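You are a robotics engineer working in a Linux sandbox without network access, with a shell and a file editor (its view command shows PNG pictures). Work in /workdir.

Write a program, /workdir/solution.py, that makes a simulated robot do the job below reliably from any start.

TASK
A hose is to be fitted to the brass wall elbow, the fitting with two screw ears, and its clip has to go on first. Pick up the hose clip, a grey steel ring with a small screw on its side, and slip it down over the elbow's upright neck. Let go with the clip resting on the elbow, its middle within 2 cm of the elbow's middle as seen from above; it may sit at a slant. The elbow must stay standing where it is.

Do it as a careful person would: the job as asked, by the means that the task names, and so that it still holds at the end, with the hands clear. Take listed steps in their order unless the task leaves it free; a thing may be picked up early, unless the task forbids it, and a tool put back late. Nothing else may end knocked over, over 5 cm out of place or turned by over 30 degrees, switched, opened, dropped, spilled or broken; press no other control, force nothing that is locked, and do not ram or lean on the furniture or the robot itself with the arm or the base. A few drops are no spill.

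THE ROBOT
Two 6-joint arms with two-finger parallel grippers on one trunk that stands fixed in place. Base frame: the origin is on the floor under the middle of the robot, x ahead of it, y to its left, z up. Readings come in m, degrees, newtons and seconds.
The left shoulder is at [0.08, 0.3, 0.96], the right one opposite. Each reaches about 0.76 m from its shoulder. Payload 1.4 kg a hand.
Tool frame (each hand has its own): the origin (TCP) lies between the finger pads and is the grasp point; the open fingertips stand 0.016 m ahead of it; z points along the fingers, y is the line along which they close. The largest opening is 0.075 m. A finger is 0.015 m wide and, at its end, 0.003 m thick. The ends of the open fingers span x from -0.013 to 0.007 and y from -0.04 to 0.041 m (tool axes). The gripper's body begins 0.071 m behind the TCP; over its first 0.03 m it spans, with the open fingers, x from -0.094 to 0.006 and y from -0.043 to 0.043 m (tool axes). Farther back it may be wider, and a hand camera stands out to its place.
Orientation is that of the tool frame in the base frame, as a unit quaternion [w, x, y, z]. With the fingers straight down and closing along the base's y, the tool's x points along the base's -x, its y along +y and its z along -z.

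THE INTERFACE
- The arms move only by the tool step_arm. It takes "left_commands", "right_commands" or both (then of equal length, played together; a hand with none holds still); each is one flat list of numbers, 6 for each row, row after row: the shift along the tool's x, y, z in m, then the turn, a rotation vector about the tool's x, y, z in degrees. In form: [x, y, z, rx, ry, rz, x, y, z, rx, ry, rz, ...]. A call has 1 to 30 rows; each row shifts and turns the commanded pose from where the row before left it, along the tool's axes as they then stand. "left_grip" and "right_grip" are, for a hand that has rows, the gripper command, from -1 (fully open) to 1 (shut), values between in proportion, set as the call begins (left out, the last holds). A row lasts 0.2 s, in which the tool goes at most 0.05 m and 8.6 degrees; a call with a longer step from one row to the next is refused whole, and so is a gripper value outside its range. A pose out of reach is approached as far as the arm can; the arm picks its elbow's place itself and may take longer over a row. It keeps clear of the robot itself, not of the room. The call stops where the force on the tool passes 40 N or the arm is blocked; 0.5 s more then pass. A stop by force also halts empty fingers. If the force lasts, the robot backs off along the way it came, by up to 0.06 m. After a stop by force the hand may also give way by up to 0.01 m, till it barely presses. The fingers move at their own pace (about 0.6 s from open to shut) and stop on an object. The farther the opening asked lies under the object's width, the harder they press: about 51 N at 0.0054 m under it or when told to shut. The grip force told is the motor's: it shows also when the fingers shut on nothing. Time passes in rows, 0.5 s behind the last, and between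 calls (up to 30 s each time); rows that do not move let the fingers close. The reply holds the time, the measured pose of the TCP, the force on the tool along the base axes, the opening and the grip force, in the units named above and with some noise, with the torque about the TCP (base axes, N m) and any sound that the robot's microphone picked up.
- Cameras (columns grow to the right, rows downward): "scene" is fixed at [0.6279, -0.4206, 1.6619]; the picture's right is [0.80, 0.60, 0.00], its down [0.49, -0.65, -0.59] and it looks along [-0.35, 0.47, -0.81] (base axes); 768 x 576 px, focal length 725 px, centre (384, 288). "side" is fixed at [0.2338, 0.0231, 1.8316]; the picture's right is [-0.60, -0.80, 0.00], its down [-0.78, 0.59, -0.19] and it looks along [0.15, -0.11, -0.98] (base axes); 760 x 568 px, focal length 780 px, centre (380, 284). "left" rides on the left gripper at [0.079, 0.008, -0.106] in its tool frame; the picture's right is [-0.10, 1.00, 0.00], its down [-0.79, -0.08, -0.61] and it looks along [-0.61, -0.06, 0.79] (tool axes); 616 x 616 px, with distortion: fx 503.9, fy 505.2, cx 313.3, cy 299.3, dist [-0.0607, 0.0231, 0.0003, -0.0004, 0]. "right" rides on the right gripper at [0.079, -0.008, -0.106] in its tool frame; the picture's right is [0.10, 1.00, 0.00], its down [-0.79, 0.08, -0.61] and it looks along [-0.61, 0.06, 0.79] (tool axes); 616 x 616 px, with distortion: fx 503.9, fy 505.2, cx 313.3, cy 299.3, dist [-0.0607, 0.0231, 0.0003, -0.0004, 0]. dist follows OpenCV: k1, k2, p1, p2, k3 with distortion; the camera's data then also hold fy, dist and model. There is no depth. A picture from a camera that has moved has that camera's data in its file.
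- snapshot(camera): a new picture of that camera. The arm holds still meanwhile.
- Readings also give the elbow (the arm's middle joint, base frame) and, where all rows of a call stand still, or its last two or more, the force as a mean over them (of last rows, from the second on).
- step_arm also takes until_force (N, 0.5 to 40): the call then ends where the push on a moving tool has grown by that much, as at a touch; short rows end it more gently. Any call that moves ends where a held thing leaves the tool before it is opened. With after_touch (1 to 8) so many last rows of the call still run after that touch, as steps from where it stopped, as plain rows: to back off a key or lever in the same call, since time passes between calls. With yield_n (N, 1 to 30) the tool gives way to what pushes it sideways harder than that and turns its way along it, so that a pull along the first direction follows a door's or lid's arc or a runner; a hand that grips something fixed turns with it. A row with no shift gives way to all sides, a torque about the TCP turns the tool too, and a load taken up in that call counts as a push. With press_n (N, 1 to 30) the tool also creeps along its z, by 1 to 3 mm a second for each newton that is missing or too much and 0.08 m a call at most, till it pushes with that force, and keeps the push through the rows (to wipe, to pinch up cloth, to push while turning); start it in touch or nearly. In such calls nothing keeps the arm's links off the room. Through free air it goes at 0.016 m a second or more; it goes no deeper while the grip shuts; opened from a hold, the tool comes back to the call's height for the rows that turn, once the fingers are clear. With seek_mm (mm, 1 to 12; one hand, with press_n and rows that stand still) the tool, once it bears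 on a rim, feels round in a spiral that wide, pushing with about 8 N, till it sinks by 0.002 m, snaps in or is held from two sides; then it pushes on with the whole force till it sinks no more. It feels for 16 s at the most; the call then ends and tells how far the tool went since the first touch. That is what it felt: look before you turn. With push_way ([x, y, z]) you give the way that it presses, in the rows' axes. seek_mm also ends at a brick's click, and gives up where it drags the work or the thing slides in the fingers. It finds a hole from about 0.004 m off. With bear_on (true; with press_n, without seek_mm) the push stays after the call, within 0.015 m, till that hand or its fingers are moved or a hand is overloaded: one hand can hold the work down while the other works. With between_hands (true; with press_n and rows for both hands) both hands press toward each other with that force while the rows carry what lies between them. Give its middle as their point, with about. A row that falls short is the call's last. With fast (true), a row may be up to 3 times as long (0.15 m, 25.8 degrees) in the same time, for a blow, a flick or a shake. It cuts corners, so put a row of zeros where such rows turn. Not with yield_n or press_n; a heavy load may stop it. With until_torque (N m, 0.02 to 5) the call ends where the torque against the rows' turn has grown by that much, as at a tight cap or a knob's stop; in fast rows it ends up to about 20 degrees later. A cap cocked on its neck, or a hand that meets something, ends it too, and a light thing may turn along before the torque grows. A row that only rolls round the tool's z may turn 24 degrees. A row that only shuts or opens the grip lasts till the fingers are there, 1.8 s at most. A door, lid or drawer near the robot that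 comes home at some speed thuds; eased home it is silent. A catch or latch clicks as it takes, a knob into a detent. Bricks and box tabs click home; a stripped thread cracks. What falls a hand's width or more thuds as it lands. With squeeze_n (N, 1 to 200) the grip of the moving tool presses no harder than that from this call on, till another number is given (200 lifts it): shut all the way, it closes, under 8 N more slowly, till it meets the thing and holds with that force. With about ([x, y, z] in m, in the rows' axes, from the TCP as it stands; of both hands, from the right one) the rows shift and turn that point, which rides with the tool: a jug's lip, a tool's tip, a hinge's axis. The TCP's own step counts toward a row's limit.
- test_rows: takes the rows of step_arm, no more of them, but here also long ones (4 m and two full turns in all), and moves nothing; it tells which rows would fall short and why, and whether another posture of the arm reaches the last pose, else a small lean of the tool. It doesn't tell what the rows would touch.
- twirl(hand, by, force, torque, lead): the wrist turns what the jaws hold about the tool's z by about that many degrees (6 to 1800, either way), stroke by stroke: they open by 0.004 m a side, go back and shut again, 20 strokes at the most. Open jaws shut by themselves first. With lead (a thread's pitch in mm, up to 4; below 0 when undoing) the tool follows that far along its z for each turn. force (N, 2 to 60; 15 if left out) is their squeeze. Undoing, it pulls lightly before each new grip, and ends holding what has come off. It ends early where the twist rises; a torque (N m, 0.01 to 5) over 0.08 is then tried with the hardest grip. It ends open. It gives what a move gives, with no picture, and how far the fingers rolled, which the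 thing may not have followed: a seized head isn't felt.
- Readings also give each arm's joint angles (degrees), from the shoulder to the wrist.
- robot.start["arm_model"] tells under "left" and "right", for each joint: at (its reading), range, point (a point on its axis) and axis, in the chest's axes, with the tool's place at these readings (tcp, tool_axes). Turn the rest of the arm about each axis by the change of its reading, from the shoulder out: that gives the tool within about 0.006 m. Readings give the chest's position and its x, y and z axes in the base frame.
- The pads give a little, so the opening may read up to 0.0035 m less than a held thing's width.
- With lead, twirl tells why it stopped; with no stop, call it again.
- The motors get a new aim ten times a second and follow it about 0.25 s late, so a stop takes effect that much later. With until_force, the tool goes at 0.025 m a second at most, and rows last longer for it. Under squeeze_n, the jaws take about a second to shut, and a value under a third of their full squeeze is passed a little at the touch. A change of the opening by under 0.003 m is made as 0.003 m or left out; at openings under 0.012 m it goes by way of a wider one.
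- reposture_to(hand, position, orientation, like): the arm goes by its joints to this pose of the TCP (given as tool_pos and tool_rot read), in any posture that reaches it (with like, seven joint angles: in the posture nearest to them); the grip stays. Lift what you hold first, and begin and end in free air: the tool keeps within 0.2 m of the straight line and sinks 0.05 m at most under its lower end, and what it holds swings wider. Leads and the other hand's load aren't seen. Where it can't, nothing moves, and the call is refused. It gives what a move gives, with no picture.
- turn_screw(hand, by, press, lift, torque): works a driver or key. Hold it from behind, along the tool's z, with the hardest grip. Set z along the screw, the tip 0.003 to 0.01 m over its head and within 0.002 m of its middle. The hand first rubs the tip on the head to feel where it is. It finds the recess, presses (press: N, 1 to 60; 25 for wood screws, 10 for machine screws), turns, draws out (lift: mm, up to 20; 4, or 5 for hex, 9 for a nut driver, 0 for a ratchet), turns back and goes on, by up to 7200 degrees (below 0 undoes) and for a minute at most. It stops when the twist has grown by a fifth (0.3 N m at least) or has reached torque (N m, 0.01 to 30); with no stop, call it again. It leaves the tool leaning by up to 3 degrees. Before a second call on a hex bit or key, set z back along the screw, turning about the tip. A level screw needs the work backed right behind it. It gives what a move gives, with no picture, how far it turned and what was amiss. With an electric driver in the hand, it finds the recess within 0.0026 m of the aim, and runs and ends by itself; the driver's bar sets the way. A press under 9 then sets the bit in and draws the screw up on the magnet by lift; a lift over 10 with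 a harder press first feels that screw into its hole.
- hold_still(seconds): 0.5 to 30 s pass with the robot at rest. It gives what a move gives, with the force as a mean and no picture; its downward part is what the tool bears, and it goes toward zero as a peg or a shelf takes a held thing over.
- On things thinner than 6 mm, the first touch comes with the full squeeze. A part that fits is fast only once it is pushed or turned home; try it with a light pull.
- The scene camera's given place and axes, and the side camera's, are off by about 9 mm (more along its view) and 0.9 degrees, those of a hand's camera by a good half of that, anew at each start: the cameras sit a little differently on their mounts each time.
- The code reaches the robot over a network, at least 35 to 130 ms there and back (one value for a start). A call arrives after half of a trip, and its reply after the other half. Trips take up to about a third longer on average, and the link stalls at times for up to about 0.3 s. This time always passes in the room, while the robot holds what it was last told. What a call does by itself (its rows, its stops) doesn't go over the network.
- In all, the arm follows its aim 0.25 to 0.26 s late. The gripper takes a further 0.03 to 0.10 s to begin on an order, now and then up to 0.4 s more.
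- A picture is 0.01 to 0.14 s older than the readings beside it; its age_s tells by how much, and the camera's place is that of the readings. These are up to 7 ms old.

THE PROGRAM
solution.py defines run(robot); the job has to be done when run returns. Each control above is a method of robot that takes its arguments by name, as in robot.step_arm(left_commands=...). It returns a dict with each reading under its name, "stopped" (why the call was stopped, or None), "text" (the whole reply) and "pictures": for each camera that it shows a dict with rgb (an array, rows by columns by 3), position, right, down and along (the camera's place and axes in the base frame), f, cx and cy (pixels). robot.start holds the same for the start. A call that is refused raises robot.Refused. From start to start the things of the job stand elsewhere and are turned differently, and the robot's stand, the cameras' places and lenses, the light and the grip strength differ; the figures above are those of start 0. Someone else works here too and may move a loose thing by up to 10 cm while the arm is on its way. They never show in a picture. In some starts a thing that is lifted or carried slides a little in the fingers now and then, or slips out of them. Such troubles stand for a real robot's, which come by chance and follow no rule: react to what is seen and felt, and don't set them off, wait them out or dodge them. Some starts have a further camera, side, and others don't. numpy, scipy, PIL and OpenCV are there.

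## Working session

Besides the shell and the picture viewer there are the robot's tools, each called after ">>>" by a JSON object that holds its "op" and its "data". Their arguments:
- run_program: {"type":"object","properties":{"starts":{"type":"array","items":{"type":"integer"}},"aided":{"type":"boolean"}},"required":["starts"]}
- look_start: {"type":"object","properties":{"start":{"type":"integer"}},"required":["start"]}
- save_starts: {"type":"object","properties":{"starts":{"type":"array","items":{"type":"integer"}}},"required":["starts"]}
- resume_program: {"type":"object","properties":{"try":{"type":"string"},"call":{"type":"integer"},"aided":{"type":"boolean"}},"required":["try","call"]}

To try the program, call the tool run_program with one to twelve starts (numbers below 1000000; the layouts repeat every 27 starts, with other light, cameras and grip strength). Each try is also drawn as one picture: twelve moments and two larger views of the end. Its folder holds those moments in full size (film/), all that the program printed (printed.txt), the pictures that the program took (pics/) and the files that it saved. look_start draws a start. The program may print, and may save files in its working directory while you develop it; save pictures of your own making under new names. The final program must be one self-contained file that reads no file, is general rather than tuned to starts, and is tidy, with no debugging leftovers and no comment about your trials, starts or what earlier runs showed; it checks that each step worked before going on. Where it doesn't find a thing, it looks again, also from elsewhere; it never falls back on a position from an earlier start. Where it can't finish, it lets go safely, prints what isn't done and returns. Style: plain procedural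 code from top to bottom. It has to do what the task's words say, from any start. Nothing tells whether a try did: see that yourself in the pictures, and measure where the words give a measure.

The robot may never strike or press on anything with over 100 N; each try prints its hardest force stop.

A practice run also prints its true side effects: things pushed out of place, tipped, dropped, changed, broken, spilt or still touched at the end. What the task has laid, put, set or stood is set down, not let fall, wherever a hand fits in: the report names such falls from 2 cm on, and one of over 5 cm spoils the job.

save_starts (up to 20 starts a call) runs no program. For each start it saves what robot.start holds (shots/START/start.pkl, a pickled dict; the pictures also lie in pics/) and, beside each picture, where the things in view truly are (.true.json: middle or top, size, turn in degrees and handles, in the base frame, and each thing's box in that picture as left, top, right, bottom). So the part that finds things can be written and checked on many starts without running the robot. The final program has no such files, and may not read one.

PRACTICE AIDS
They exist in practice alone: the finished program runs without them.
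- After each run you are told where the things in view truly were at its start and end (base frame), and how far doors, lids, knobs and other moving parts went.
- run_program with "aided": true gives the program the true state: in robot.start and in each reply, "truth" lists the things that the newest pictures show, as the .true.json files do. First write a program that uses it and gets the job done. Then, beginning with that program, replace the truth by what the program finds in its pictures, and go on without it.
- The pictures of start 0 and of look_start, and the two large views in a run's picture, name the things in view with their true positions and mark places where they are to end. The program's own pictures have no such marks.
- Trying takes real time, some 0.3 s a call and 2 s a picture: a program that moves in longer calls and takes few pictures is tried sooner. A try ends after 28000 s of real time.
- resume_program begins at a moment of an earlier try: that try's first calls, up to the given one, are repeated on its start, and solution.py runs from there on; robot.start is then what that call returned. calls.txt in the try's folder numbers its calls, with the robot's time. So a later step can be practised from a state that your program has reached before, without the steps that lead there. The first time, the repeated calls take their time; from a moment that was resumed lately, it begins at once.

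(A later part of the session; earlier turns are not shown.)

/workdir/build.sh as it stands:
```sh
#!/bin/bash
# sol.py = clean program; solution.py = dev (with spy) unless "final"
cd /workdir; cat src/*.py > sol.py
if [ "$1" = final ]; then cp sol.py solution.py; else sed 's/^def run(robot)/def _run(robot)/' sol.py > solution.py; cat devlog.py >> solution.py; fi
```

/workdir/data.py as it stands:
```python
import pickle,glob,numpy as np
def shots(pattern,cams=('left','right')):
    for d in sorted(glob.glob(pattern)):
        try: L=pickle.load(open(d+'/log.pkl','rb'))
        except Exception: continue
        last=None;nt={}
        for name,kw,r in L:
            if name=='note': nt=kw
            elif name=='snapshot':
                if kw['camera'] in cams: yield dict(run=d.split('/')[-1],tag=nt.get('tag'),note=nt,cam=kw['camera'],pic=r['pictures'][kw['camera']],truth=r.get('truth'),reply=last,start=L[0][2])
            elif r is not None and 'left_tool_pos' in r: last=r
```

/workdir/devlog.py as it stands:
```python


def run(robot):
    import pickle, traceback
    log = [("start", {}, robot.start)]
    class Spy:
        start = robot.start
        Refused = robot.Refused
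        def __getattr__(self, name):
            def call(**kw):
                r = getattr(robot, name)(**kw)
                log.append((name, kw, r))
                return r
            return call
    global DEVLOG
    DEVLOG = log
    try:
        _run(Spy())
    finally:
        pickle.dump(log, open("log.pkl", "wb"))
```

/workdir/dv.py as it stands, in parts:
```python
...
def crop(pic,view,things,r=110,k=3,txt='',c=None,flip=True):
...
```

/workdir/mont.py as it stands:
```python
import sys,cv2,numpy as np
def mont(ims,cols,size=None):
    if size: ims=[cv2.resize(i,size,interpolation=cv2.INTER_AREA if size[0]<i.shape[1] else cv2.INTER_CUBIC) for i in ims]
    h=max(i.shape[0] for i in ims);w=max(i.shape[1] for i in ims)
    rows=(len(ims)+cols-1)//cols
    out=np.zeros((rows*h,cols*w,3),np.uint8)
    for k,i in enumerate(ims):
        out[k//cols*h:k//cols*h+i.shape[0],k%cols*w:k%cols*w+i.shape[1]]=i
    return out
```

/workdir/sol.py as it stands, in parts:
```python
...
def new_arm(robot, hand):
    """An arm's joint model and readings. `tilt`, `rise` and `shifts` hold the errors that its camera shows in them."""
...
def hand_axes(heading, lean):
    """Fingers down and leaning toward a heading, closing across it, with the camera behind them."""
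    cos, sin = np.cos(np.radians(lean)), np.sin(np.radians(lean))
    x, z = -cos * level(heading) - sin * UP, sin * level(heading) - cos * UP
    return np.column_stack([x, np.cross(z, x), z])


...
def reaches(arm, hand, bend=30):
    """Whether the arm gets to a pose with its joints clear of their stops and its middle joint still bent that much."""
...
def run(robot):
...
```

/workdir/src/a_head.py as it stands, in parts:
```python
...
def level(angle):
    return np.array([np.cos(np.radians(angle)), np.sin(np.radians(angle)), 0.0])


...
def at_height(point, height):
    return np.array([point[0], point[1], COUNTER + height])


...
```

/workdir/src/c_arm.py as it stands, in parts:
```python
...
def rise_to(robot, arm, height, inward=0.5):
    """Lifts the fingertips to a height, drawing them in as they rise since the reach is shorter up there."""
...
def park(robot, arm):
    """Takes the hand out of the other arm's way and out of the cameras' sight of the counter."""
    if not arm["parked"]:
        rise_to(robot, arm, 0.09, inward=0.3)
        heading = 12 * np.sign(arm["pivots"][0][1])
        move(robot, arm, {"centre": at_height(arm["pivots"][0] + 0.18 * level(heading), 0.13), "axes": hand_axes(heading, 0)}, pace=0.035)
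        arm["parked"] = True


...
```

```bash
cd /workdir && export OMP_NUM_THREADS=1 && cat > t12.py <<'E'
from dv import *
import types
S=pickle.load(open('shots/0/start.pkl','rb'));rb=types.SimpleNamespace(start=S)
a=new_arm(rb,'left')
print(a['pivots'],a['range'],a['rest'],a['tcp'])
print(S['arm_model']['left']['range'])
for h in (0.06,0.09,0.13,0.16,0.2):
  for lean in (0,10,20,30):
    print(h,lean,[r for r in np.arange(0.1,0.6,0.02).round(2) if reaches(a,{"centre": at_height(a["pivots"][0] + r * level(12), h), "axes": hand_axes(12, lean)})])
E
python3 t12.py | sed 's/np.float64//g'
```

```text
[[0.0604 0.2998 0.9191]
 [0.0804 0.2997 0.96  ]
 [0.1166 0.2995 1.2215]
 [0.3499 0.2981 1.1257]
 [0.3897 0.2979 1.0519]
 [0.3504 0.2979 1.0164]] [[-148.  173.]
 [ -88.  118.]
 [   2.  175.]
 [ -88.   88.]
 [   2.  178.]
 [-118.  118.]] [  0.33   7.87 118.21  53.65  89.6   -0.21] [0.307  0.2974 0.8852]
[[-148.0, 173.0], [-88.0, 118.0], [0.0, 0.0], [2.0, 175.0], [-88.0, 88.0], [2.0, 178.0], [-118.0, 118.0]]
0.06 0 [(0.1), (0.12), (0.14), (0.16), (0.18), (0.2), (0.22), (0.24), (0.26), (0.28), (0.3), (0.32), (0.34), (0.36), (0.38)]
0.06 10 [(0.1), (0.12), (0.14), (0.16), (0.18), (0.2), (0.22), (0.24), (0.26), (0.28), (0.3), (0.32), (0.34), (0.36), (0.38), (0.4), (0.42), (0.44), (0.46)]
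0.06 20 [(0.1), (0.12), (0.14), (0.16), (0.18), (0.2), (0.22), (0.24), (0.26), (0.28), (0.3), (0.32), (0.34), (0.36), (0.38), (0.4), (0.42), (0.44), (0.46), (0.48), (0.5)]
0.06 30 [(0.1), (0.12), (0.14), (0.16), (0.18), (0.2), (0.22), (0.24), (0.26), (0.28), (0.3), (0.32), (0.34), (0.36), (0.38), (0.4), (0.42), (0.44), (0.46), (0.48), (0.5), (0.52), (0.54)]
0.09 0 [(0.12), (0.14), (0.16), (0.18), (0.2), (0.22), (0.24), (0.26), (0.28), (0.3), (0.32), (0.34)]
0.09 10 [(0.1), (0.12), (0.14), (0.16), (0.18), (0.2), (0.22), (0.24), (0.26), (0.28), (0.3), (0.32), (0.34), (0.36), (0.38), (0.4), (0.42)]
0.09 20 [(0.1), (0.12), (0.14), (0.16), (0.18), (0.2), (0.22), (0.24), (0.26), (0.28), (0.3), (0.32), (0.34), (0.36), (0.38), (0.4), (0.42), (0.44), (0.46), (0.48)]
0.09 30 [(0.1), (0.12), (0.14), (0.16), (0.18), (0.2), (0.22), (0.24), (0.26), (0.28), (0.3), (0.32), (0.34), (0.36), (0.38), (0.4), (0.42), (0.44), (0.46), (0.48), (0.5), (0.52), (0.54)]
0.13 0 []
0.13 10 [(0.16), (0.18), (0.2), (0.22), (0.24), (0.26), (0.28), (0.3), (0.32), (0.34), (0.36)]
0.13 20 [(0.12), (0.14), (0.16), (0.18), (0.2), (0.22), (0.24), (0.26), (0.28), (0.3), (0.32), (0.34), (0.36), (0.38), (0.4), (0.42), (0.44), (0.46)]
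0.13 30 [(0.1), (0.12), (0.14), (0.16), (0.18), (0.2), (0.22), (0.24), (0.26), (0.28), (0.3), (0.32), (0.34), (0.36), (0.38), (0.4), (0.42), (0.44), (0.46), (0.48), (0.5)]
0.16 0 []
0.16 10 []
0.16 20 [(0.16), (0.18), (0.2), (0.22), (0.24), (0.26), (0.28), (0.3), (0.32), (0.34), (0.36), (0.38), (0.4), (0.42)]
0.16 30 [(0.12), (0.14), (0.16), (0.18), (0.2), (0.22), (0.24), (0.26), (0.28), (0.3), (0.32), (0.34), (0.36), (0.38), (0.4), (0.42), (0.44), (0.46), (0.48)]
0.2 0 []
0.2 10 []
0.2 20 [(0.28), (0.3)]
0.2 30 [(0.16), (0.18), (0.2), (0.22), (0.24), (0.26), (0.28), (0.3), (0.32), (0.34), (0.36), (0.38), (0.4), (0.42), (0.44)]
```

View /workdir/start0/pics/000_scene.png

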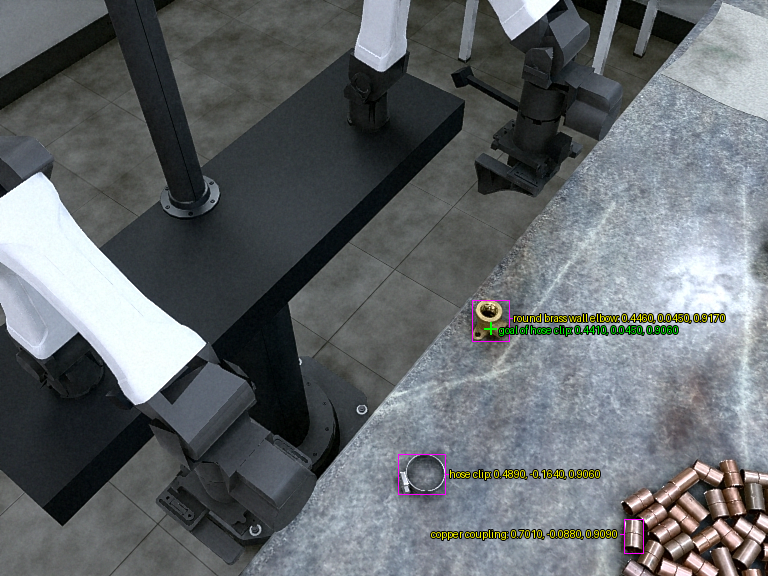

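View /workdir/start0/pics/000_side.png

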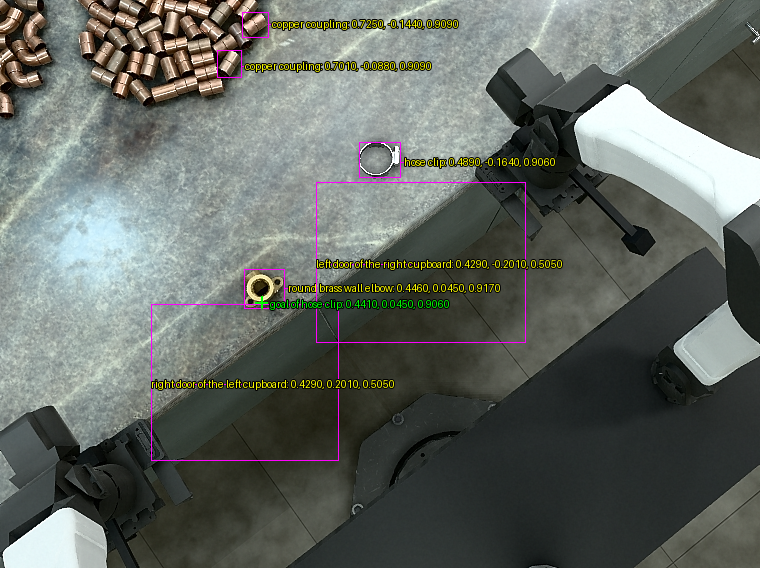

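```bash
cd /workdir && python3 - <<'E'
import re
p='src/c_arm.py';s=open(p).read()
s=s.replace("rise_to(robot, arm, 0.09, inward=0.3)","rise_to(robot, arm, 0.07, inward=0.3)")
s=s.replace('''0.18 * level(heading), 0.13), "axes": hand_axes(heading, 0)}''','''0.22 * level(heading), 0.11), "axes": hand_axes(heading, 15)}''')
open(p,'w').write(s)
E
./build.sh
```

```text
(no output)
```

>>> {"op": "run_program", "data": {"starts": [0,1,2], "aided": true}}

```text
start 0: the program ran to its end; ended at 142 s after 123 calls; force stops 0; side effects: none; picture: runs/009_start0/film.png
truly, at the start (base frame, m): hose clip middle [0.489, -0.164, 0.906], turned -37.0 degrees; round brass wall elbow middle [0.446, 0.045, 0.917], turned 90.0 degrees; left door of the right cupboard middle [0.429, -0.201, 0.505], turned to 0.0 degrees (shut 0.0, open 108.0); right door of the left cupboard middle [0.429, 0.201, 0.505], turned to 0.0 degrees (shut 0.0, open 108.0); copper coupling middle [0.725, -0.144, 0.909], turned -90.0 degrees; copper coupling middle [0.701, -0.088, 0.909], turned -67.0 degrees
truly, at the end (base frame, m): hose clip middle [0.418, 0.018, 0.924], turned -33.0 degrees; round brass wall elbow middle [0.425, 0.022, 0.917], turned 88.0 degrees
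truly, parts that move: left door of the right cupboard turns from 0 (shut) to 108 (open) degrees: 0 at the start, 0 to 0 on the way, 0 at the end; right door of the left cupboard turns from 0 (shut) to 108 (open) degrees: 0 at the start, 0 to 0 on the way, 0 at the end
 clip at [ 0.461 -0.165] with the right hand. 25 162
  fingertips 84.3 mm over the counter, 9.1 mm off the way
  fingertips 55.4 mm over the counter, 3.2 mm off the way
  fingertips 32.3 mm over the counter, 1.2 mm off the way
  fingertips 19.1 mm over the counter, 1.2 mm off the way
  fingertips 10.2 mm over the counter, 1.2 mm off the way
  fingertips 7.4 mm over the counter, 1.1 mm off the way
  fingertips 3.7 mm over the counter, 0.7 mm off the way
  fingertips 1.8 mm over the counter, 0.7 mm off the way
  ring 75.1 mm over the counter, 15.2 mm off the neck [ -3.6 -14.8  41.6] 0.62 3.1
  ring 48.7 mm over the counter, 4.6 mm off the neck [-2.2 -4.1 15.2] None 1.0
  ring 48.3 mm over the counter, 2.5 mm off the neck [-1.  -2.2 14.8] 0.52 2.4
  ring 41.9 mm over the counter, 4.1 mm off the neck [0.  4.1 8.4] None 0.3
  ring 39.0 mm over the counter, 2.4 mm off the neck [0.2 2.4 5.5] None 0.5
  ring 38.0 mm over the counter, 0.5 mm off the neck [0.  0.5 4.5] None 0.9
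  ring 37.0 mm over the counter, 0.5 mm off the neck [ 0.4 -0.2  3.5] None 1.0
  ring 37.0 mm over the counter, 0.5 mm off the neck [ 0.3 -0.4  3.5] None 1.1
  ring 36.6 mm over the counter, 0.1 mm off the neck [-0.1 -0.1  3.1] None 1.5
  ring 36.3 mm over the counter, 0.6 mm off the neck [-0.3  0.5  2.8] None 0.9
  ring 36.1 mm over the counter, 0.6 mm off the neck [0.  0.6 2.6] None 1.1
  ring 35.3 mm over the counter, 1.2 mm off the neck [1.1 0.5 1.8] None 0.4
  ring 35.2 mm over the counter, 0.9 mm off the neck [0.5 0.8 1.7] None 0.6
  ring 34.8 mm over the counter, 2.4 mm off the neck [2.2 0.9 1.3] None 1.2
  ring 35.0 mm over the counter, 1.8 mm off the neck [1.1 1.4 1.5] None 1.2
  ring 34.9 mm over the counter, 1.9 mm off the neck [1.5 1.1 1.4] None 1.0
  ring 34.4 mm over the counter, 2.3 mm off the neck [1.8 1.4 0.9] None 2.2
  ring 35.3 mm over the counter, 1.8 mm off the neck [1.7 0.6 1.8] None 1.6
  ring 35.0 mm over the counter, 1.9 mm off the neck [1.  1.6 1.5] None 1.5
  ring 34.9 mm over the counter, 2.4 mm off the neck [2.  1.3 1.4] None 1.7
  ring 35.1 mm over the counter, 1.9 mm off the neck [1.7 0.9 1.6] None 2.0
  ring 34.8 mm over the counter, 1.7 mm off the neck [1.4 1.1 1.3] None 2.2
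  ring 32.0 mm over the counter, 50.2 mm off the neck [33.5 37.4 -1.5] None 8.8
  ring 41.3 mm over the counter, 17.0 mm off the neck [-11.5 -12.5   7.8] None 5.5
The clip has left the fingers.
The clip rests round the neck, 4 mm off its middle. 0.4772036919495526 4.329225568417469
Done.

start 1: the program ran to its end; ended at 213 s after 203 calls; force stops 0; side effects: drop ear tipped; drop ear on the floor; hose clip on the floor; drop ear was pushed out of place; hose clip was dropped, not set down; picture: runs/009_start1/film.png
truly, at the start (base frame, m): hose clip middle [0.551, 0.003, 0.906], turned -51.0 degrees; round brass wall elbow middle [0.501, 0.218, 0.917], turned -44.0 degrees; left door of the right cupboard middle [0.429, -0.201, 0.505], turned to 0.0 degrees (shut 0.0, open 108.0); right door of the left cupboard middle [0.429, 0.201, 0.505], turned to 0.0 degrees (shut 0.0, open 108.0); copper coupling middle [0.725, -0.144, 0.909], turned -90.0 degrees; tee bin middle [0.735, 0.425, 0.926], turned -90.0 degrees; copper coupling middle [0.701, -0.088, 0.909], turned -67.0 degrees
truly, at the end (base frame, m): hose clip middle [0.426, 0.462, 0.005], turned -121.0 degrees
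truly, parts that move: left door of the right cupboard turns from 0 (shut) to 108 (open) degrees: 0 at the start, 0 to 0 on the way, 0 at the end; right door of the left cupboard turns from 0 (shut) to 108 (open) degrees: 0 at the start, 0 to 0 on the way, 0 at the end; scale power key slides from 0 (shut) to 2 (open) mm: -0 at the start, -0 to -0 on the way, -0 at the end; tare key slides from 0 (shut) to 2 (open) mm: -0 at the start, -0 to -0 on the way, -0 at the end; sample key slides from 0 (shut) to 2 (open) mm: -0 at the start, -0 to -0 on the way, -0 at the end
4.5 mm off the neck [ 32.6 -11.3   3.4] None 4.4
The clip cannot be fitted from this grasp; setting it down.
Reaching for the clip at [0.481 0.029] with the left hand. 22 90
  fingertips 78.3 mm over the counter, 5.3 mm off the way
  fingertips 52.3 mm over the counter, 3.4 mm off the way
  fingertips 29.8 mm over the counter, 5.1 mm off the way
  fingertips 24.8 mm over the counter, 3.0 mm off the way
  fingertips 6.5 mm over the counter, 1.9 mm off the way
  fingertips 6.4 mm over the counter, 0.8 mm off the way
  fingertips 6.6 mm over the counter, 1.1 mm off the way
  fingertips 3.0 mm over the counter, 1.2 mm off the way
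  ring 70.7 mm over the counter, 6.3 mm off the neck [-6.2  0.2 37.2] 0.61 3.3
  ring 58.2 mm over the counter, 6.4 mm off the neck [-5.6  3.2 24.7] 0.59 0.9
  ring 54.9 mm over the counter, 0.8 mm off the neck [-0.2  0.8 21.4] 0.58 1.0
  ring 50.2 mm over the counter, 1.4 mm off the neck [-1.3  0.2 16.7] 0.56 0.9
  ring 46.4 mm over the counter, 0.3 mm off the neck [-0.1 -0.3 12.9] 0.59 1.3
  ring 40.6 mm over the counter, 0.9 mm off the neck [-0.2 -0.9  7.1] 0.46 1.2
  ring 36.7 mm over the counter, 0.6 mm off the neck [ 0.3 -0.4  3.2] None 1.0
  ring 36.1 mm over the counter, 0.9 mm off the neck [ 0.8 -0.3  2.6] None 0.3
  ring 35.3 mm over the counter, 1.0 mm off the neck [-0.3 -1.   1.8] 0.41 1.7
  ring 34.5 mm over the counter, 1.2 mm off the neck [-0.6 -1.   1. ] 0.43 3.8
  ring 33.8 mm over the counter, 1.0 mm off the neck [-0.6 -0.8  0.3] 0.42 6.2
  ring 32.9 mm over the counter, 1.1 mm off the neck [-0.3 -1.1 -0.6] 0.44 7.2
  ring 34.9 mm over the counter, 1.9 mm off the neck [-0.6 -1.7  1.4] 0.44 1.0
  ring 35.0 mm over the counter, 1.4 mm off the neck [ 0.3 -1.4  1.5] 0.43 1.5
  ring 34.6 mm over the counter, 1.7 mm off the neck [ 1.2 -1.2  1.1] 0.42 0.5
  ring 34.5 mm over the counter, 2.1 mm off the neck [ 1.9 -1.   1. ] 0.42 0.6
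  ring 34.4 mm over the counter, 2.2 mm off the neck [ 2.1 -0.8  0.9] 0.43 0.5
  ring 34.4 mm over the counter, 2.3 mm off the neck [ 2.2 -0.8  0.9] 0.43 0.7
  ring 34.3 mm over the counter, 2.4 mm off the neck [ 2.3 -0.8  0.8] 0.43 0.9
  ring 44.1 mm over the counter, 33.2 mm off the neck [32.4 -7.3 10.6] None 6.1
  ring 40.9 mm over the counter, 28.6 mm off the neck [28.5  2.7  7.4] None 8.8
  ring 16.7 mm over the counter, 27.4 mm off the neck [-26.8   5.6 -16.8] None 48.0
The clip cannot be fitted from this grasp; setting it down.
Not done: the elbow was not found, so the clip is not on it.

start 2: the program ran to its end; ended at 191 s after 166 calls; force stops 0; side effects: none; picture: runs/009_start2/film.png
truly, at the start (base frame, m): hose clip middle [0.538, 0.034, 0.906], turned 168.0 degrees; round brass wall elbow middle [0.556, 0.17, 0.917], turned 163.0 degrees; right door of the left cupboard middle [0.429, 0.251, 0.505], turned to 0.0 degrees (shut 0.0, open 108.0); left door of the right cupboard middle [0.429, -0.151, 0.505], turned to 0.0 degrees (shut 0.0, open 108.0); scale power key middle [0.735, -0.38, 0.947], slid to -0.0 (shut 0.0, open 0.002)
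truly, at the end (base frame, m): hose clip middle [0.538, 0.175, 0.918], turned -124.0 degrees; round brass wall elbow middle [0.543, 0.175, 0.917], turned 162.0 degrees; short copper tube middle [0.516, -0.645, 0.912], turned -92.0 degrees; short copper tube middle [0.488, -0.68, 0.912], turned -88.0 degrees; tube tray middle [0.53, -0.66, 0.911], turned -90.0 degrees
truly, parts that move: right door of the left cupboard turns from 0 (shut) to 108 (open) degrees: 0 at the start, 0 to 0 on the way, 0 at the end; left door of the right cupboard turns from 0 (shut) to 108 (open) degrees: 0 at the start, 0 to 0 on the way, 0 at the end; scale power key slides from 0 (shut) to 2 (open) mm: -0 at the start, -0 to -0 on the way, -0 at the end
e counter, 2.2 mm off the neck [ 2.1 -0.5  2.6] None 1.1
  ring 36.2 mm over the counter, 0.9 mm off the neck [ 0.8 -0.5  2.7] None 1.3
  ring 36.2 mm over the counter, 1.5 mm off the neck [ 1.5 -0.5  2.7] None 1.8
  ring 35.4 mm over the counter, 0.7 mm off the neck [-0.1  0.7  1.9] None 1.3
  ring 35.3 mm over the counter, 0.8 mm off the neck [-0.5 -0.6  1.8] None 1.3
  ring 35.1 mm over the counter, 1.2 mm off the neck [ 1.1 -0.4  1.6] None 1.4
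  ring 34.9 mm over the counter, 2.8 mm off the neck [ 2.7 -0.9  1.4] None 1.2
  ring 35.1 mm over the counter, 2.8 mm off the neck [ 2.6 -1.   1.6] None 1.2
  ring 35.4 mm over the counter, 2.8 mm off the neck [ 2.7 -0.7  1.9] None 1.8
  ring 24.3 mm over the counter, 11.6 mm off the neck [-11.4   2.2  -9.2] None 2.4
  ring 35.4 mm over the counter, 7.8 mm off the neck [-7.4  2.3  1.9] None 2.6
  ring 39.3 mm over the counter, 9.8 mm off the neck [ 9.4 -2.8  5.8] 0.43 0.1
  ring 35.4 mm over the counter, 2.0 mm off the neck [ 2.  -0.1  1.9] None 0.4
The clip cannot be fitted from this grasp; setting it down.
Reaching for the clip at [ 0.497 -0.003] with the left hand. 22 -90
  fingertips 79.4 mm over the counter, 3.0 mm off the way
  fingertips 46.4 mm over the counter, 20.1 mm off the way
The way down to the clip was broken off.
Reaching for the clip at [0.46  0.057] with the left hand. 22 212
  fingertips 81.6 mm over the counter, 4.2 mm off the way
  fingertips 62.4 mm over the counter, 2.1 mm off the way
  fingertips 38.1 mm over the counter, 6.5 mm off the way
  fingertips 27.3 mm over the counter, 1.8 mm off the way
  fingertips 18.6 mm over the counter, 1.1 mm off the way
  fingertips 8.9 mm over the counter, 1.5 mm off the way
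  fingertips 7.9 mm over the counter, 1.3 mm off the way
  fingertips 1.8 mm over the counter, 0.8 mm off the way
  ring 80.6 mm over the counter, 4.2 mm off the neck [-4.2  0.  47.1] 0.55 2.1
  ring 54.0 mm over the counter, 8.3 mm off the neck [-7.4  3.8 20.5] 0.42 1.5
  ring 51.9 mm over the counter, 1.6 mm off the neck [-0.7  1.5 18.4] 0.48 0.3
  ring 46.9 mm over the counter, 1.7 mm off the neck [-0.8  1.4 13.4] None 0.6
  ring 40.4 mm over the counter, 1.1 mm off the neck [-1.1 -0.2  6.9] None 1.4
  ring 35.7 mm over the counter, 0.6 mm off the neck [-0.5 -0.4  2.2] None 3.4
  ring 35.0 mm over the counter, 1.8 mm off the neck [ 1.3 -1.3  1.5] None 3.7
The clip has left the fingers.
The clip rests round the neck, 5 mm off its middle. 0.4784959107037968 27.3794698662446
Done.
```

View /workdir/runs/009_start0/film.png

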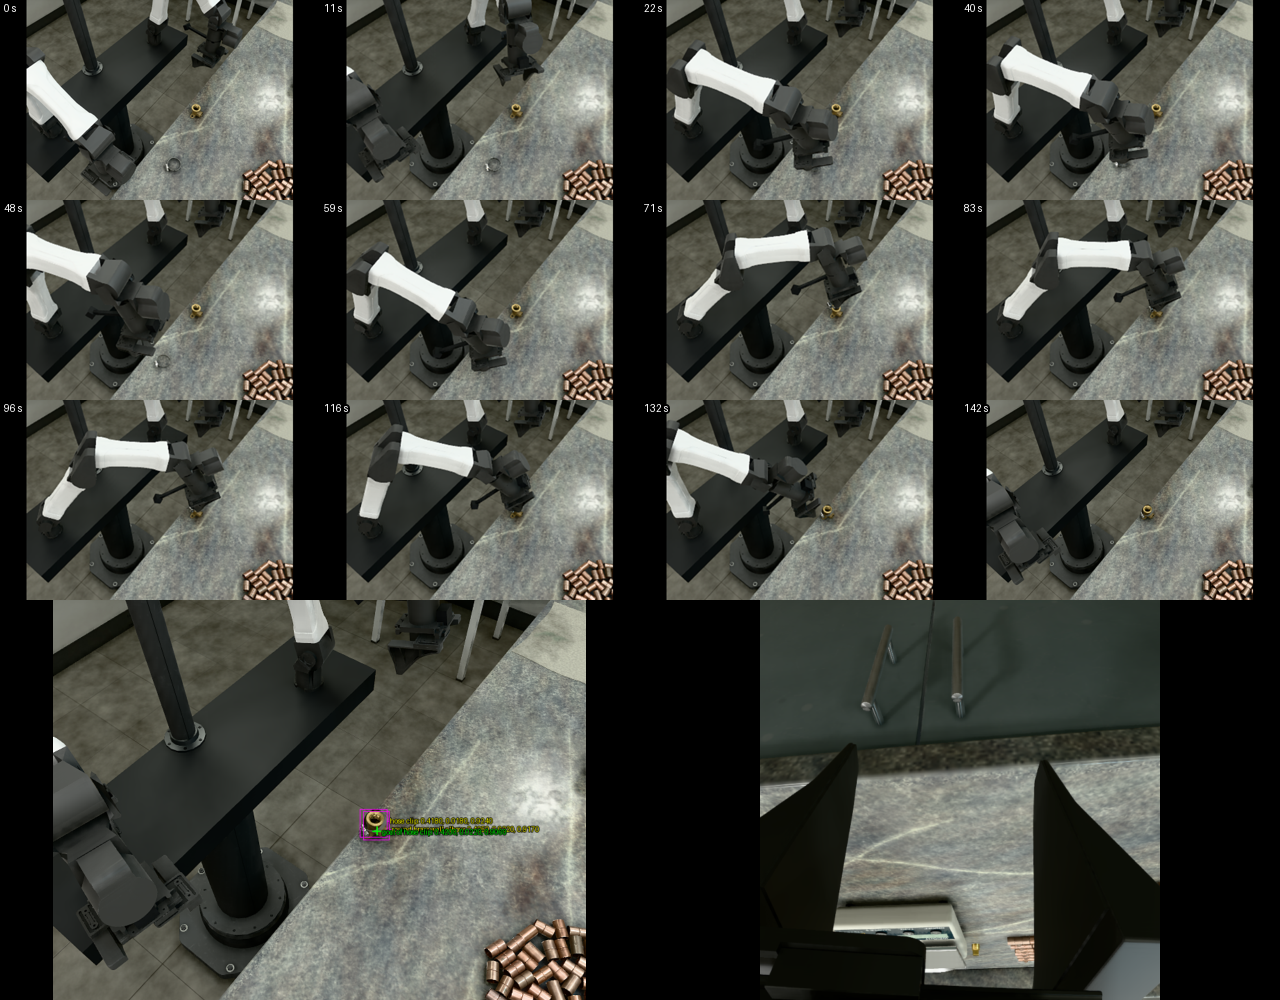

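```bash
cd /workdir && export OMP_NUM_THREADS=1 && cat mont.py && cat > show.py <<'E'
import sys
from dv import *
d=sys.argv[1];L=pickle.load(open(d+'/log.pkl','rb'))
a,b=(int(sys.argv[2]),int(sys.argv[3])) if len(sys.argv)>2 else (0,len(L))
np.set_printoptions(precision=1,suppress=True,linewidth=200)
for i,(n,kw,r) in enumerate(L):
    if not a<=i<b: continue
    if n=='snapshot':
        T={t['name']:t for t in r.get('truth') or []}
        c=T.get('hose clip');e=T.get('round brass wall elbow')
        print(i,'snap',kw['camera'],c and (np.array(c['centre'])*1e3,c['yaw'],c['tilt']),e and (np.array(e['centre'])*1e3,e['yaw'],e['tilt']))
    elif n!='start':
        h='left' if 'left_commands' in kw else 'right'
        cmd=np.reshape(kw.get(h+'_commands',[0]*6),(-1,6))
        print(i,n[:4],h,len(cmd),cmd.sum(0)*[1e3,1e3,1e3,1,1,1],kw.get(h+'_grip',''),'t',r['clock'],np.array(r[h+'_tool_pos'])*1e3,'F',np.array(r[h+'_wrist_force']),r[h+'_grip_width'],r[h+'_finger_force'],r['stopped'] or '')
E
python3 show.py runs/009_start0 25 123
```

```text
import sys,cv2,numpy as np
def mont(ims,cols,size=None):
    if size: ims=[cv2.resize(i,size,interpolation=cv2.INTER_AREA if size[0]<i.shape[1] else cv2.INTER_CUBIC) for i in ims]
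    h=max(i.shape[0] for i in ims);w=max(i.shape[1] for i in ims)
    rows=(len(ims)+cols-1)//cols
    out=np.zeros((rows*h,cols*w,3),np.uint8)
    for k,i in enumerate(ims):
        out[k//cols*h:k//cols*h+i.shape[0],k%cols*w:k%cols*w+i.shape[1]]=i
    return out
25 step right 1 [ 1.8 -0.4  2.6  0.   0.   0. ]  t 29.5 [ 490.  -157.8  924.8] F [ 0.5 -0.3  1.1] 0.065 0.0 
26 snap right (array([ 489., -164.,  906.]), -37.0, 0) (array([446.,  45., 917.]), 90.0, 0)
27 step right 1 [ 1.8 -0.4  2.5  0.   0.   0. ]  t 30.5 [ 489.4 -157.7  922.6] F [ 0.6 -0.4  1.2] 0.065 0.1 
28 snap right (array([ 489., -164.,  906.]), -37.0, 0) (array([446.,  45., 917.]), 90.0, 0)
29 step right 3 [0. 0. 0. 0. 0. 0.] 1.0 t 32.9 [ 490.1 -158.6  921.9] F [-0.9 -0.5  1.2] 0.039 25.1 
30 hold right 1 [0. 0. 0. 0. 0. 0.]  t 34.2 [ 490.1 -158.6  921.9] F [-0.3  0.7  1.7] 0.039 24.7 
31 snap right (array([ 489., -164.,  906.]), -37.0, 1) (array([446.,  45., 917.]), 90.0, 0)
32 step right 6 [  0.6   7.3 -66.9   0.    0.    0. ]  t 36.2 [ 460.1 -168.2  969.2] F [ 0.3 -1.3 -3.1] 0.039 25.2 
33 step right 2 [  0.5   1.7 -14.4   0.    0.    0. ]  t 37.2 [ 454.  -170.6  981.7] F [-0.4  0.5 -3.5] 0.039 24.5 
34 snap right (array([ 452., -175.,  966.]), -37.0, 1) (array([446.,  45., 917.]), 90.0, 0)
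35 step right 3 [0. 0. 0. 0. 0. 0.] -0.7066666666666668 t 39.9 [ 453.9 -170.4  982.7] F [-0.3  0.6 -2.6] 0.064 0.1 
36 step right 3 [0. 0. 0. 0. 0. 0.] -1.0 t 41.3 [ 454.  -170.4  984.1] F [2.5 0.8 0. ] 0.075 0.0 
37 snap side (array([ 456., -175.,  906.]), -33.0, 0) (array([446.,  45., 917.]), 90.0, 0)
38 snap scene (array([ 456., -175.,  906.]), -33.0, 0) (array([446.,  45., 917.]), 90.0, 0)
39 step right 1 [-0.8  0.4 -6.3  0.   0.   0. ]  t 42.7 [ 451.8 -170.6  988.3] F [-0.6 -0.2 -2.1] 0.075 0.1 
40 step right 10 [ 186.4 -124.2  -94.    15.8    8.7   44.6]  t 45.3 [ 280.  -344.9 1017.7] F [ 1.9 -0.8  1.9] 0.075 0.1 
41 snap side (array([ 456., -175.,  906.]), -33.0, 0) (array([446.,  45., 917.]), 90.0, 0)
42 step right 8 [-121.2  142.    27.    -8.8   -5.6  -26.6]  t 47.9 [ 398.4 -203.8 1029.8] F [-6.3 -2.9 -3.9] 0.075 0.1 
43 snap right (array([ 456., -175.,  906.]), -33.0, 0) (array([446.,  45., 917.]), 90.0, 0)
44 step right 5 [-12.7  -2.   35.1  -8.6  -3.6 -21.3]  t 50.1 [ 424.1 -193.3 1005.4] F [4.5 2.6 3.3] 0.075 0.1 
45 snap right (array([ 456., -175.,  906.]), -33.0, 0) (array([446.,  45., 917.]), 90.0, 0)
46 step right 2 [-2.5 -3.2 34.3  0.   0.   0. ]  t 51.3 [ 440.  -187.1  976.4] F [ 0.4 -0.7  0.7] 0.075 0.0 
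47 snap right (array([ 456., -175.,  906.]), -33.0, 0) (array([446.,  45., 917.]), 90.0, 0)
48 step right 6 [-8.   4.  30.5  0.   0.   0. ]  t 53.2 [ 452.9 -171.8  952.5] F [-3.1 -2.8 -0.6] 0.075 0.1 
49 snap right (array([ 456., -175.,  906.]), -33.0, 0) (array([446.,  45., 917.]), 90.0, 0)
50 step right 3 [0. 0. 0. 0. 0. 0.] -0.7066666666666668 t 54.8 [ 453.  -171.4  952.4] F [ 0.3 -0.9  0.9] 0.0652 0.1 
51 step right 3 [ 1.7 -0.4 14.5  0.   0.   0. ]  t 55.9 [ 457.6 -168.6  939.2] F [0.1 0.1 1.2] 0.0652 0.2 
52 snap right (array([ 456., -175.,  906.]), -33.0, 0) (array([446.,  45., 917.]), 90.0, 0)
53 step right 2 [4.5 0.2 6.6 0.  0.  0. ]  t 57.1 [ 455.8 -169.6  929.9] F [-3.4 -0.2  0.8] 0.0652 0.0 
54 snap right (array([ 456., -175.,  906.]), -33.0, 0) (array([446.,  45., 917.]), 90.0, 0)
55 step right 1 [ 1.2 -1.   3.8  0.   0.   0. ]  t 58.0 [ 457.1 -169.1  927.1] F [2.1 0.3 1.8] 0.0652 0.0 
56 snap right (array([ 456., -175.,  906.]), -33.0, 0) (array([446.,  45., 917.]), 90.0, 0)
57 step right 1 [ 2.2 -0.2  2.3  0.   0.   0. ]  t 59.0 [ 456.7 -170.   923.6] F [ 0.1 -0.4  2. ] 0.0652 0.1 
58 snap right (array([ 456., -175.,  906.]), -33.0, 0) (array([446.,  45., 917.]), 90.0, 0)
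59 step right 1 [ 1.5 -0.3  1.8  0.   0.   0. ]  t 60.0 [ 456.2 -170.4  921.5] F [1.6 0.2 2. ] 0.0652 0.1 
60 snap right (array([ 456., -175.,  906.]), -33.0, 0) (array([446.,  45., 917.]), 90.0, 0)
61 step right 3 [0. 0. 0. 0. 0. 0.] 1.0 t 62.5 [ 456.  -170.5  921.1] F [-0.3  0.8  2.5] 0.0391 25.2 
62 hold right 1 [0. 0. 0. 0. 0. 0.]  t 63.9 [ 456.  -170.5  921.1] F [-0.1  0.2  1.8] 0.0391 24.8 
63 snap right (array([ 455., -175.,  906.]), -33.0, 0) (array([446.,  45., 917.]), 90.0, 0)
64 step right 6 [ -0.3   9.3 -67.1   0.    0.    0. ]  t 65.8 [ 426.  -179.6  970. ] F [-0.2 -0.7 -3.2] 0.0391 24.6 
65 step right 2 [  0.3   1.9 -12.9   0.    0.    0. ]  t 66.8 [ 421.1 -181.3  981.4] F [ 0.2  0.1 -2.6] 0.0391 25.1 
66 snap right (array([ 420., -185.,  966.]), -33.0, 1) (array([446.,  45., 917.]), 90.0, 0)
67 step right 12 [-141.4  157.9   59.8    0.1   -1.1   -3.3]  t 71.0 [435.9  37.1 993.7] F [-8.7 -8.4 -5.4] 0.0391 24.7 
68 snap right (array([438.,  29., 976.]), -30.0, 3) (array([446.,  45., 917.]), 90.0, 0)
69 step right 1 [ 1.1  8.7 16.8 -2.2 -2.4  0.2]  t 73.9 [436.8  46.3 966.6] F [9.4 9.9 4.1] 0.0391 25.2 
70 snap right (array([438.,  39., 949.]), -30.0, 2) (array([446.,  45., 917.]), 90.0, 0)
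71 step right 2 [-2.   1.6  5.7  0.   0.   0. ]  t 76.1 [437.   48.2 969.1] F [-2.7 -3.3 -1.4] 0.0391 25.0 
72 snap right (array([439.,  40., 951.]), -30.0, 2) (array([446.,  45., 917.]), 90.0, 0)
73 step right 2 [ 0.1  0.3  4.5 -2.  -1.   0.7]  t 78.4 [438.3  54.1 962.4] F [2.7 3.1 1.7] 0.0391 25.0 
74 snap right (array([439.,  48., 944.]), -29.0, 3) (array([446.,  45., 917.]), 90.0, 0)
75 step right 2 [ 3.6 -3.1  0.7  0.   0.   0. ]  t 80.7 [438.7  52.4 959.5] F [4.9 4.7 2.1] 0.0391 24.5 
76 snap right (array([439.,  47., 941.]), -29.0, 3) (array([446.,  45., 917.]), 90.0, 0)
77 step right 1 [ 1.6 -1.6 -0.9  0.   0.   0. ]  t 82.7 [438.3  50.4 958.7] F [6.8 6.6 2. ] 0.0391 25.5 
78 snap right (array([438.,  45., 940.]), -29.0, 3) (array([446.,  45., 917.]), 90.0, 0)
79 step right 2 [ 2.7 -0.5  4.2  0.   0.   0. ]  t 85.0 [438.5  49.4 957.3] F [4.3 5.6 2.3] 0.0391 25.0 
80 snap right (array([438.,  44., 939.]), -29.0, 4) (array([446.,  45., 917.]), 90.0, 0)
81 step right 2 [2.6 0.4 4.3 0.  0.  0. ]  t 87.2 [438.5  49.4 957.2] F [6.4 5.6 5.5] 0.0391 24.9 
82 snap right (array([438.,  44., 939.]), -29.0, 4) (array([446.,  45., 917.]), 90.0, 0)
83 step right 2 [2.4 0.4 4.4 0.  0.  0. ]  t 89.5 [438.3  49.5 957. ] F [5.2 3.8 5.3] 0.0391 25.0 
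84 snap right (array([439.,  44., 939.]), -29.0, 4) (array([446.,  45., 917.]), 90.0, 0)
85 step right 2 [ 2.   0.1  4.5  0.7  1.3 -0.4]  t 91.7 [437.6  50.3 956.5] F [-4.1 -3.5 -0.4] 0.0391 25.2 
86 snap right (array([439.,  44., 939.]), -29.0, 4) (array([446.,  45., 917.]), 90.0, 0)
87 step right 2 [ 2.5 -0.7  4.3  0.   0.   0. ]  t 93.8 [437.9  50.3 956.6] F [4.8 4.7 7.3] 0.0391 24.6 
88 snap right (array([439.,  44., 939.]), -29.0, 4) (array([446.,  45., 917.]), 90.0, 0)
89 step right 2 [ 2.8 -0.5  4.2  0.   0.   0. ]  t 96.1 [439.3  50.1 955.9] F [2.7 3.3 8. ] 0.0391 25.1 
90 snap right (array([440.,  44., 939.]), -29.0, 3) (array([446.,  45., 917.]), 90.0, 0)
91 step right 2 [3.5 0.3 3.8 0.  0.  0. ]  t 98.3 [439.1  50.4 955.5] F [1.2 2.  9.5] 0.0391 25.4 
92 snap right (array([440.,  45., 939.]), -29.0, 2) (array([446.,  45., 917.]), 90.0, 0)
93 step right 2 [ 3.3 -0.3  3.8  0.   0.   0. ]  t 100.8 [439.5  51.  954.8] F [ 1.7  2.7 10.7] 0.0391 25.3 
94 snap right (array([441.,  45., 939.]), -29.0, 2) (array([446.,  45., 917.]), 90.0, 0)
95 step right 1 [ 1.   0.9 -2.6  0.   0.   0. ]  t 102.8 [439.2  51.1 954.9] F [2.6 2.3 9.7] 0.0391 25.2 
96 snap right (array([441.,  45., 939.]), -29.0, 2) (array([446.,  45., 917.]), 90.0, 0)
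97 step right 2 [ 4.1 -0.3  3.3  0.   0.   0. ]  t 105.2 [439.3  50.7 954.6] F [1.4 1.4 9.7] 0.0391 25.0 
98 snap right (array([441.,  45., 939.]), -29.0, 2) (array([446.,  45., 917.]), 90.0, 0)
99 step right 2 [4.3 0.1 3.2 0.  0.  0. ]  t 107.5 [439.5  50.9 954. ] F [ 1.9  2.3 12.1] 0.0391 24.9 
100 snap right (array([441.,  45., 939.]), -29.0, 1) (array([446.,  45., 917.]), 90.0, 0)
101 step right 1 [ 1.3  0.1 -3.2 -0.5 -2.1  0.5]  t 109.5 [439.1  49.9 954.4] F [1.3 2.3 8.9] 0.0391 24.3 
102 snap right (array([441.,  45., 939.]), -29.0, 2) (array([446.,  45., 917.]), 90.0, 0)
103 step right 2 [ 4.7  0.5  2.9 -0.  -1.6  0.2]  t 111.8 [438.3  50.2 953.8] F [ 2.2  1.7 10.9] 0.0391 24.9 
104 snap right (array([441.,  45., 939.]), -29.0, 2) (array([446.,  45., 917.]), 90.0, 0)
105 step right 2 [ 5.  -0.6  2.6 -0.1 -1.5  0.3]  t 114.0 [438.5  49.3 953.4] F [-0.4  0.3 10.9] 0.0391 25.0 
106 snap right (array([441.,  45., 939.]), -29.0, 2) (array([446.,  45., 917.]), 90.0, 0)
107 step right 1 [ 1.2  0.4 -2.9 -0.1 -1.7  0.2]  t 116.1 [438.1  49.1 953.3] F [0.1 0.2 9.4] 0.0391 25.2 
108 snap right (array([441.,  45., 938.]), -29.0, 1) (array([446.,  45., 917.]), 90.0, 0)
109 step right 2 [ 5.3  0.3  2.3 -0.2 -2.   0.2]  t 118.2 [437.9  49.  952.5] F [ 1.   0.5 10.9] 0.0391 25.3 
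110 snap right (array([441.,  45., 938.]), -29.0, 1) (array([446.,  45., 917.]), 90.0, 0)
111 step right 2 [ 5.3 -0.   2.1 -0.1 -2.2  0.1]  t 120.6 [437.3  48.8 951.8] F [ 1.6  1.  10.6] 0.0391 25.0 
112 snap right (array([442.,  45., 938.]), -29.0, 1) (array([446.,  45., 917.]), 90.0, 0)
113 step right 14 [ 24.6  -4.  -47.7   1.1  -8.7  -1.4]  t 125.1 [402.9  12.7 952. ] F [0.6 1.9 3.3] 0.0391 25.2 
114 snap right (array([408.,  11., 938.]), -29.0, 7) (array([419.,  17., 917.]), 87.0, 0)
115 step right 5 [-4.8  1.1 16.5 -1.6 -4.5  2.8]  t 127.8 [410.6  18.  950.4] F [-1.6 -0.9  6.7] 0.0391 25.5 
116 snap right (array([416.,  16., 936.]), -29.0, 11) (array([425.,  22., 917.]), 88.0, 0)
117 step right 3 [0. 0. 0. 0. 0. 0.] -0.7066666666666668 t 130.2 [400.1   9.5 923.7] F [-0.4  0.5  1.9] 0.0642 0.1 
118 step right 6 [-29.3   3.  -55.4   0.    0.    0. ]  t 132.0 [375.2 -13.9 961.5] F [ 2.   2.6 -2.2] 0.0642 0.1 
119 step right 2 [ -8.8   1.1 -19.1   0.    0.    0. ]  t 133.0 [368.7 -20.1 980.2] F [ 0.7  0.7 -2.5] 0.0642 0.0 
120 step right 3 [0. 0. 0. 0. 0. 0.] -1.0 t 134.4 [368.  -20.2 980.2] F [-0.2  0.8 -2.6] 0.075 0.1 
121 step right 6 [-58.1   4.8  36.1   2.   26.5  -2.5]  t 136.2 [ 416.4   28.  1001.5] F [-7.8 -7.8 -4.7] 0.075 0.0 
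122 snap right (array([418.,  18., 924.]), -33.0, 37) (array([425.,  22., 917.]), 88.0, 0)
```

```bash
cd /workdir && export OMP_NUM_THREADS=1 && cat > replay.py <<'E'
import sys,sol
from dv import *
class Stop(Exception): pass
def replay(d,hooks=()):
    """replays a log; returns records of (call index, func name, args, result)"""
    L=pickle.load(open(d+'/log.pkl','rb'));pos=[0];rec=[]
    class R:
        start=L[0][2]
        class Refused(Exception): pass
        def __getattr__(s,name):
            def call(**kw):
                pos[0]+=1
                if pos[0]>=len(L) or L[pos[0]][0]!=name: raise Stop()
                return L[pos[0]][2]
            return call
    old={}
    for h in hooks:
        old[h]=getattr(sol,h)
        def w(*a,_h=h,**k):
            r=old[_h](*a,**k);rec.append((pos[0],_h,a,r));return r
        setattr(sol,h,w)
    try: sol.run(R())
    except Stop: print('diverged at',pos[0])
    for h in hooks: setattr(sol,h,old[h])
    return L,rec
E
cat > t13.py <<'E'
from replay import *
import io,contextlib
d=sys.argv[1];idx=[int(x) for x in sys.argv[2:]]
with contextlib.redirect_stdout(io.StringIO()): L,rec=replay(d,['fit'])
ims=[]
for i in idx:
    fs=[(a,r) for k,h,a,r in rec if k==i]
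    th=[];txt=str(i)
    for sh in (clip_edges,elbow_edges):
        c=[(a,r) for a,r in fs if a[1].__name__==sh.__name__]
        if c:
            a,r=max(c,key=lambda x:x[1]['score']);th.append((sh,r));txt+=f" {r['score']:.2f}";view=a[0]
    pic=list(L[i][2]['pictures'].values())[0]
    ims.append(crop(pic,view,th,r=130,k=2,txt=txt))
cv2.imwrite('v/a.png',mont(ims,3))
E
python3 t13.py runs/009_start0 31 34 68 70 74 78 84 94 112
```

```text
(no output)
```

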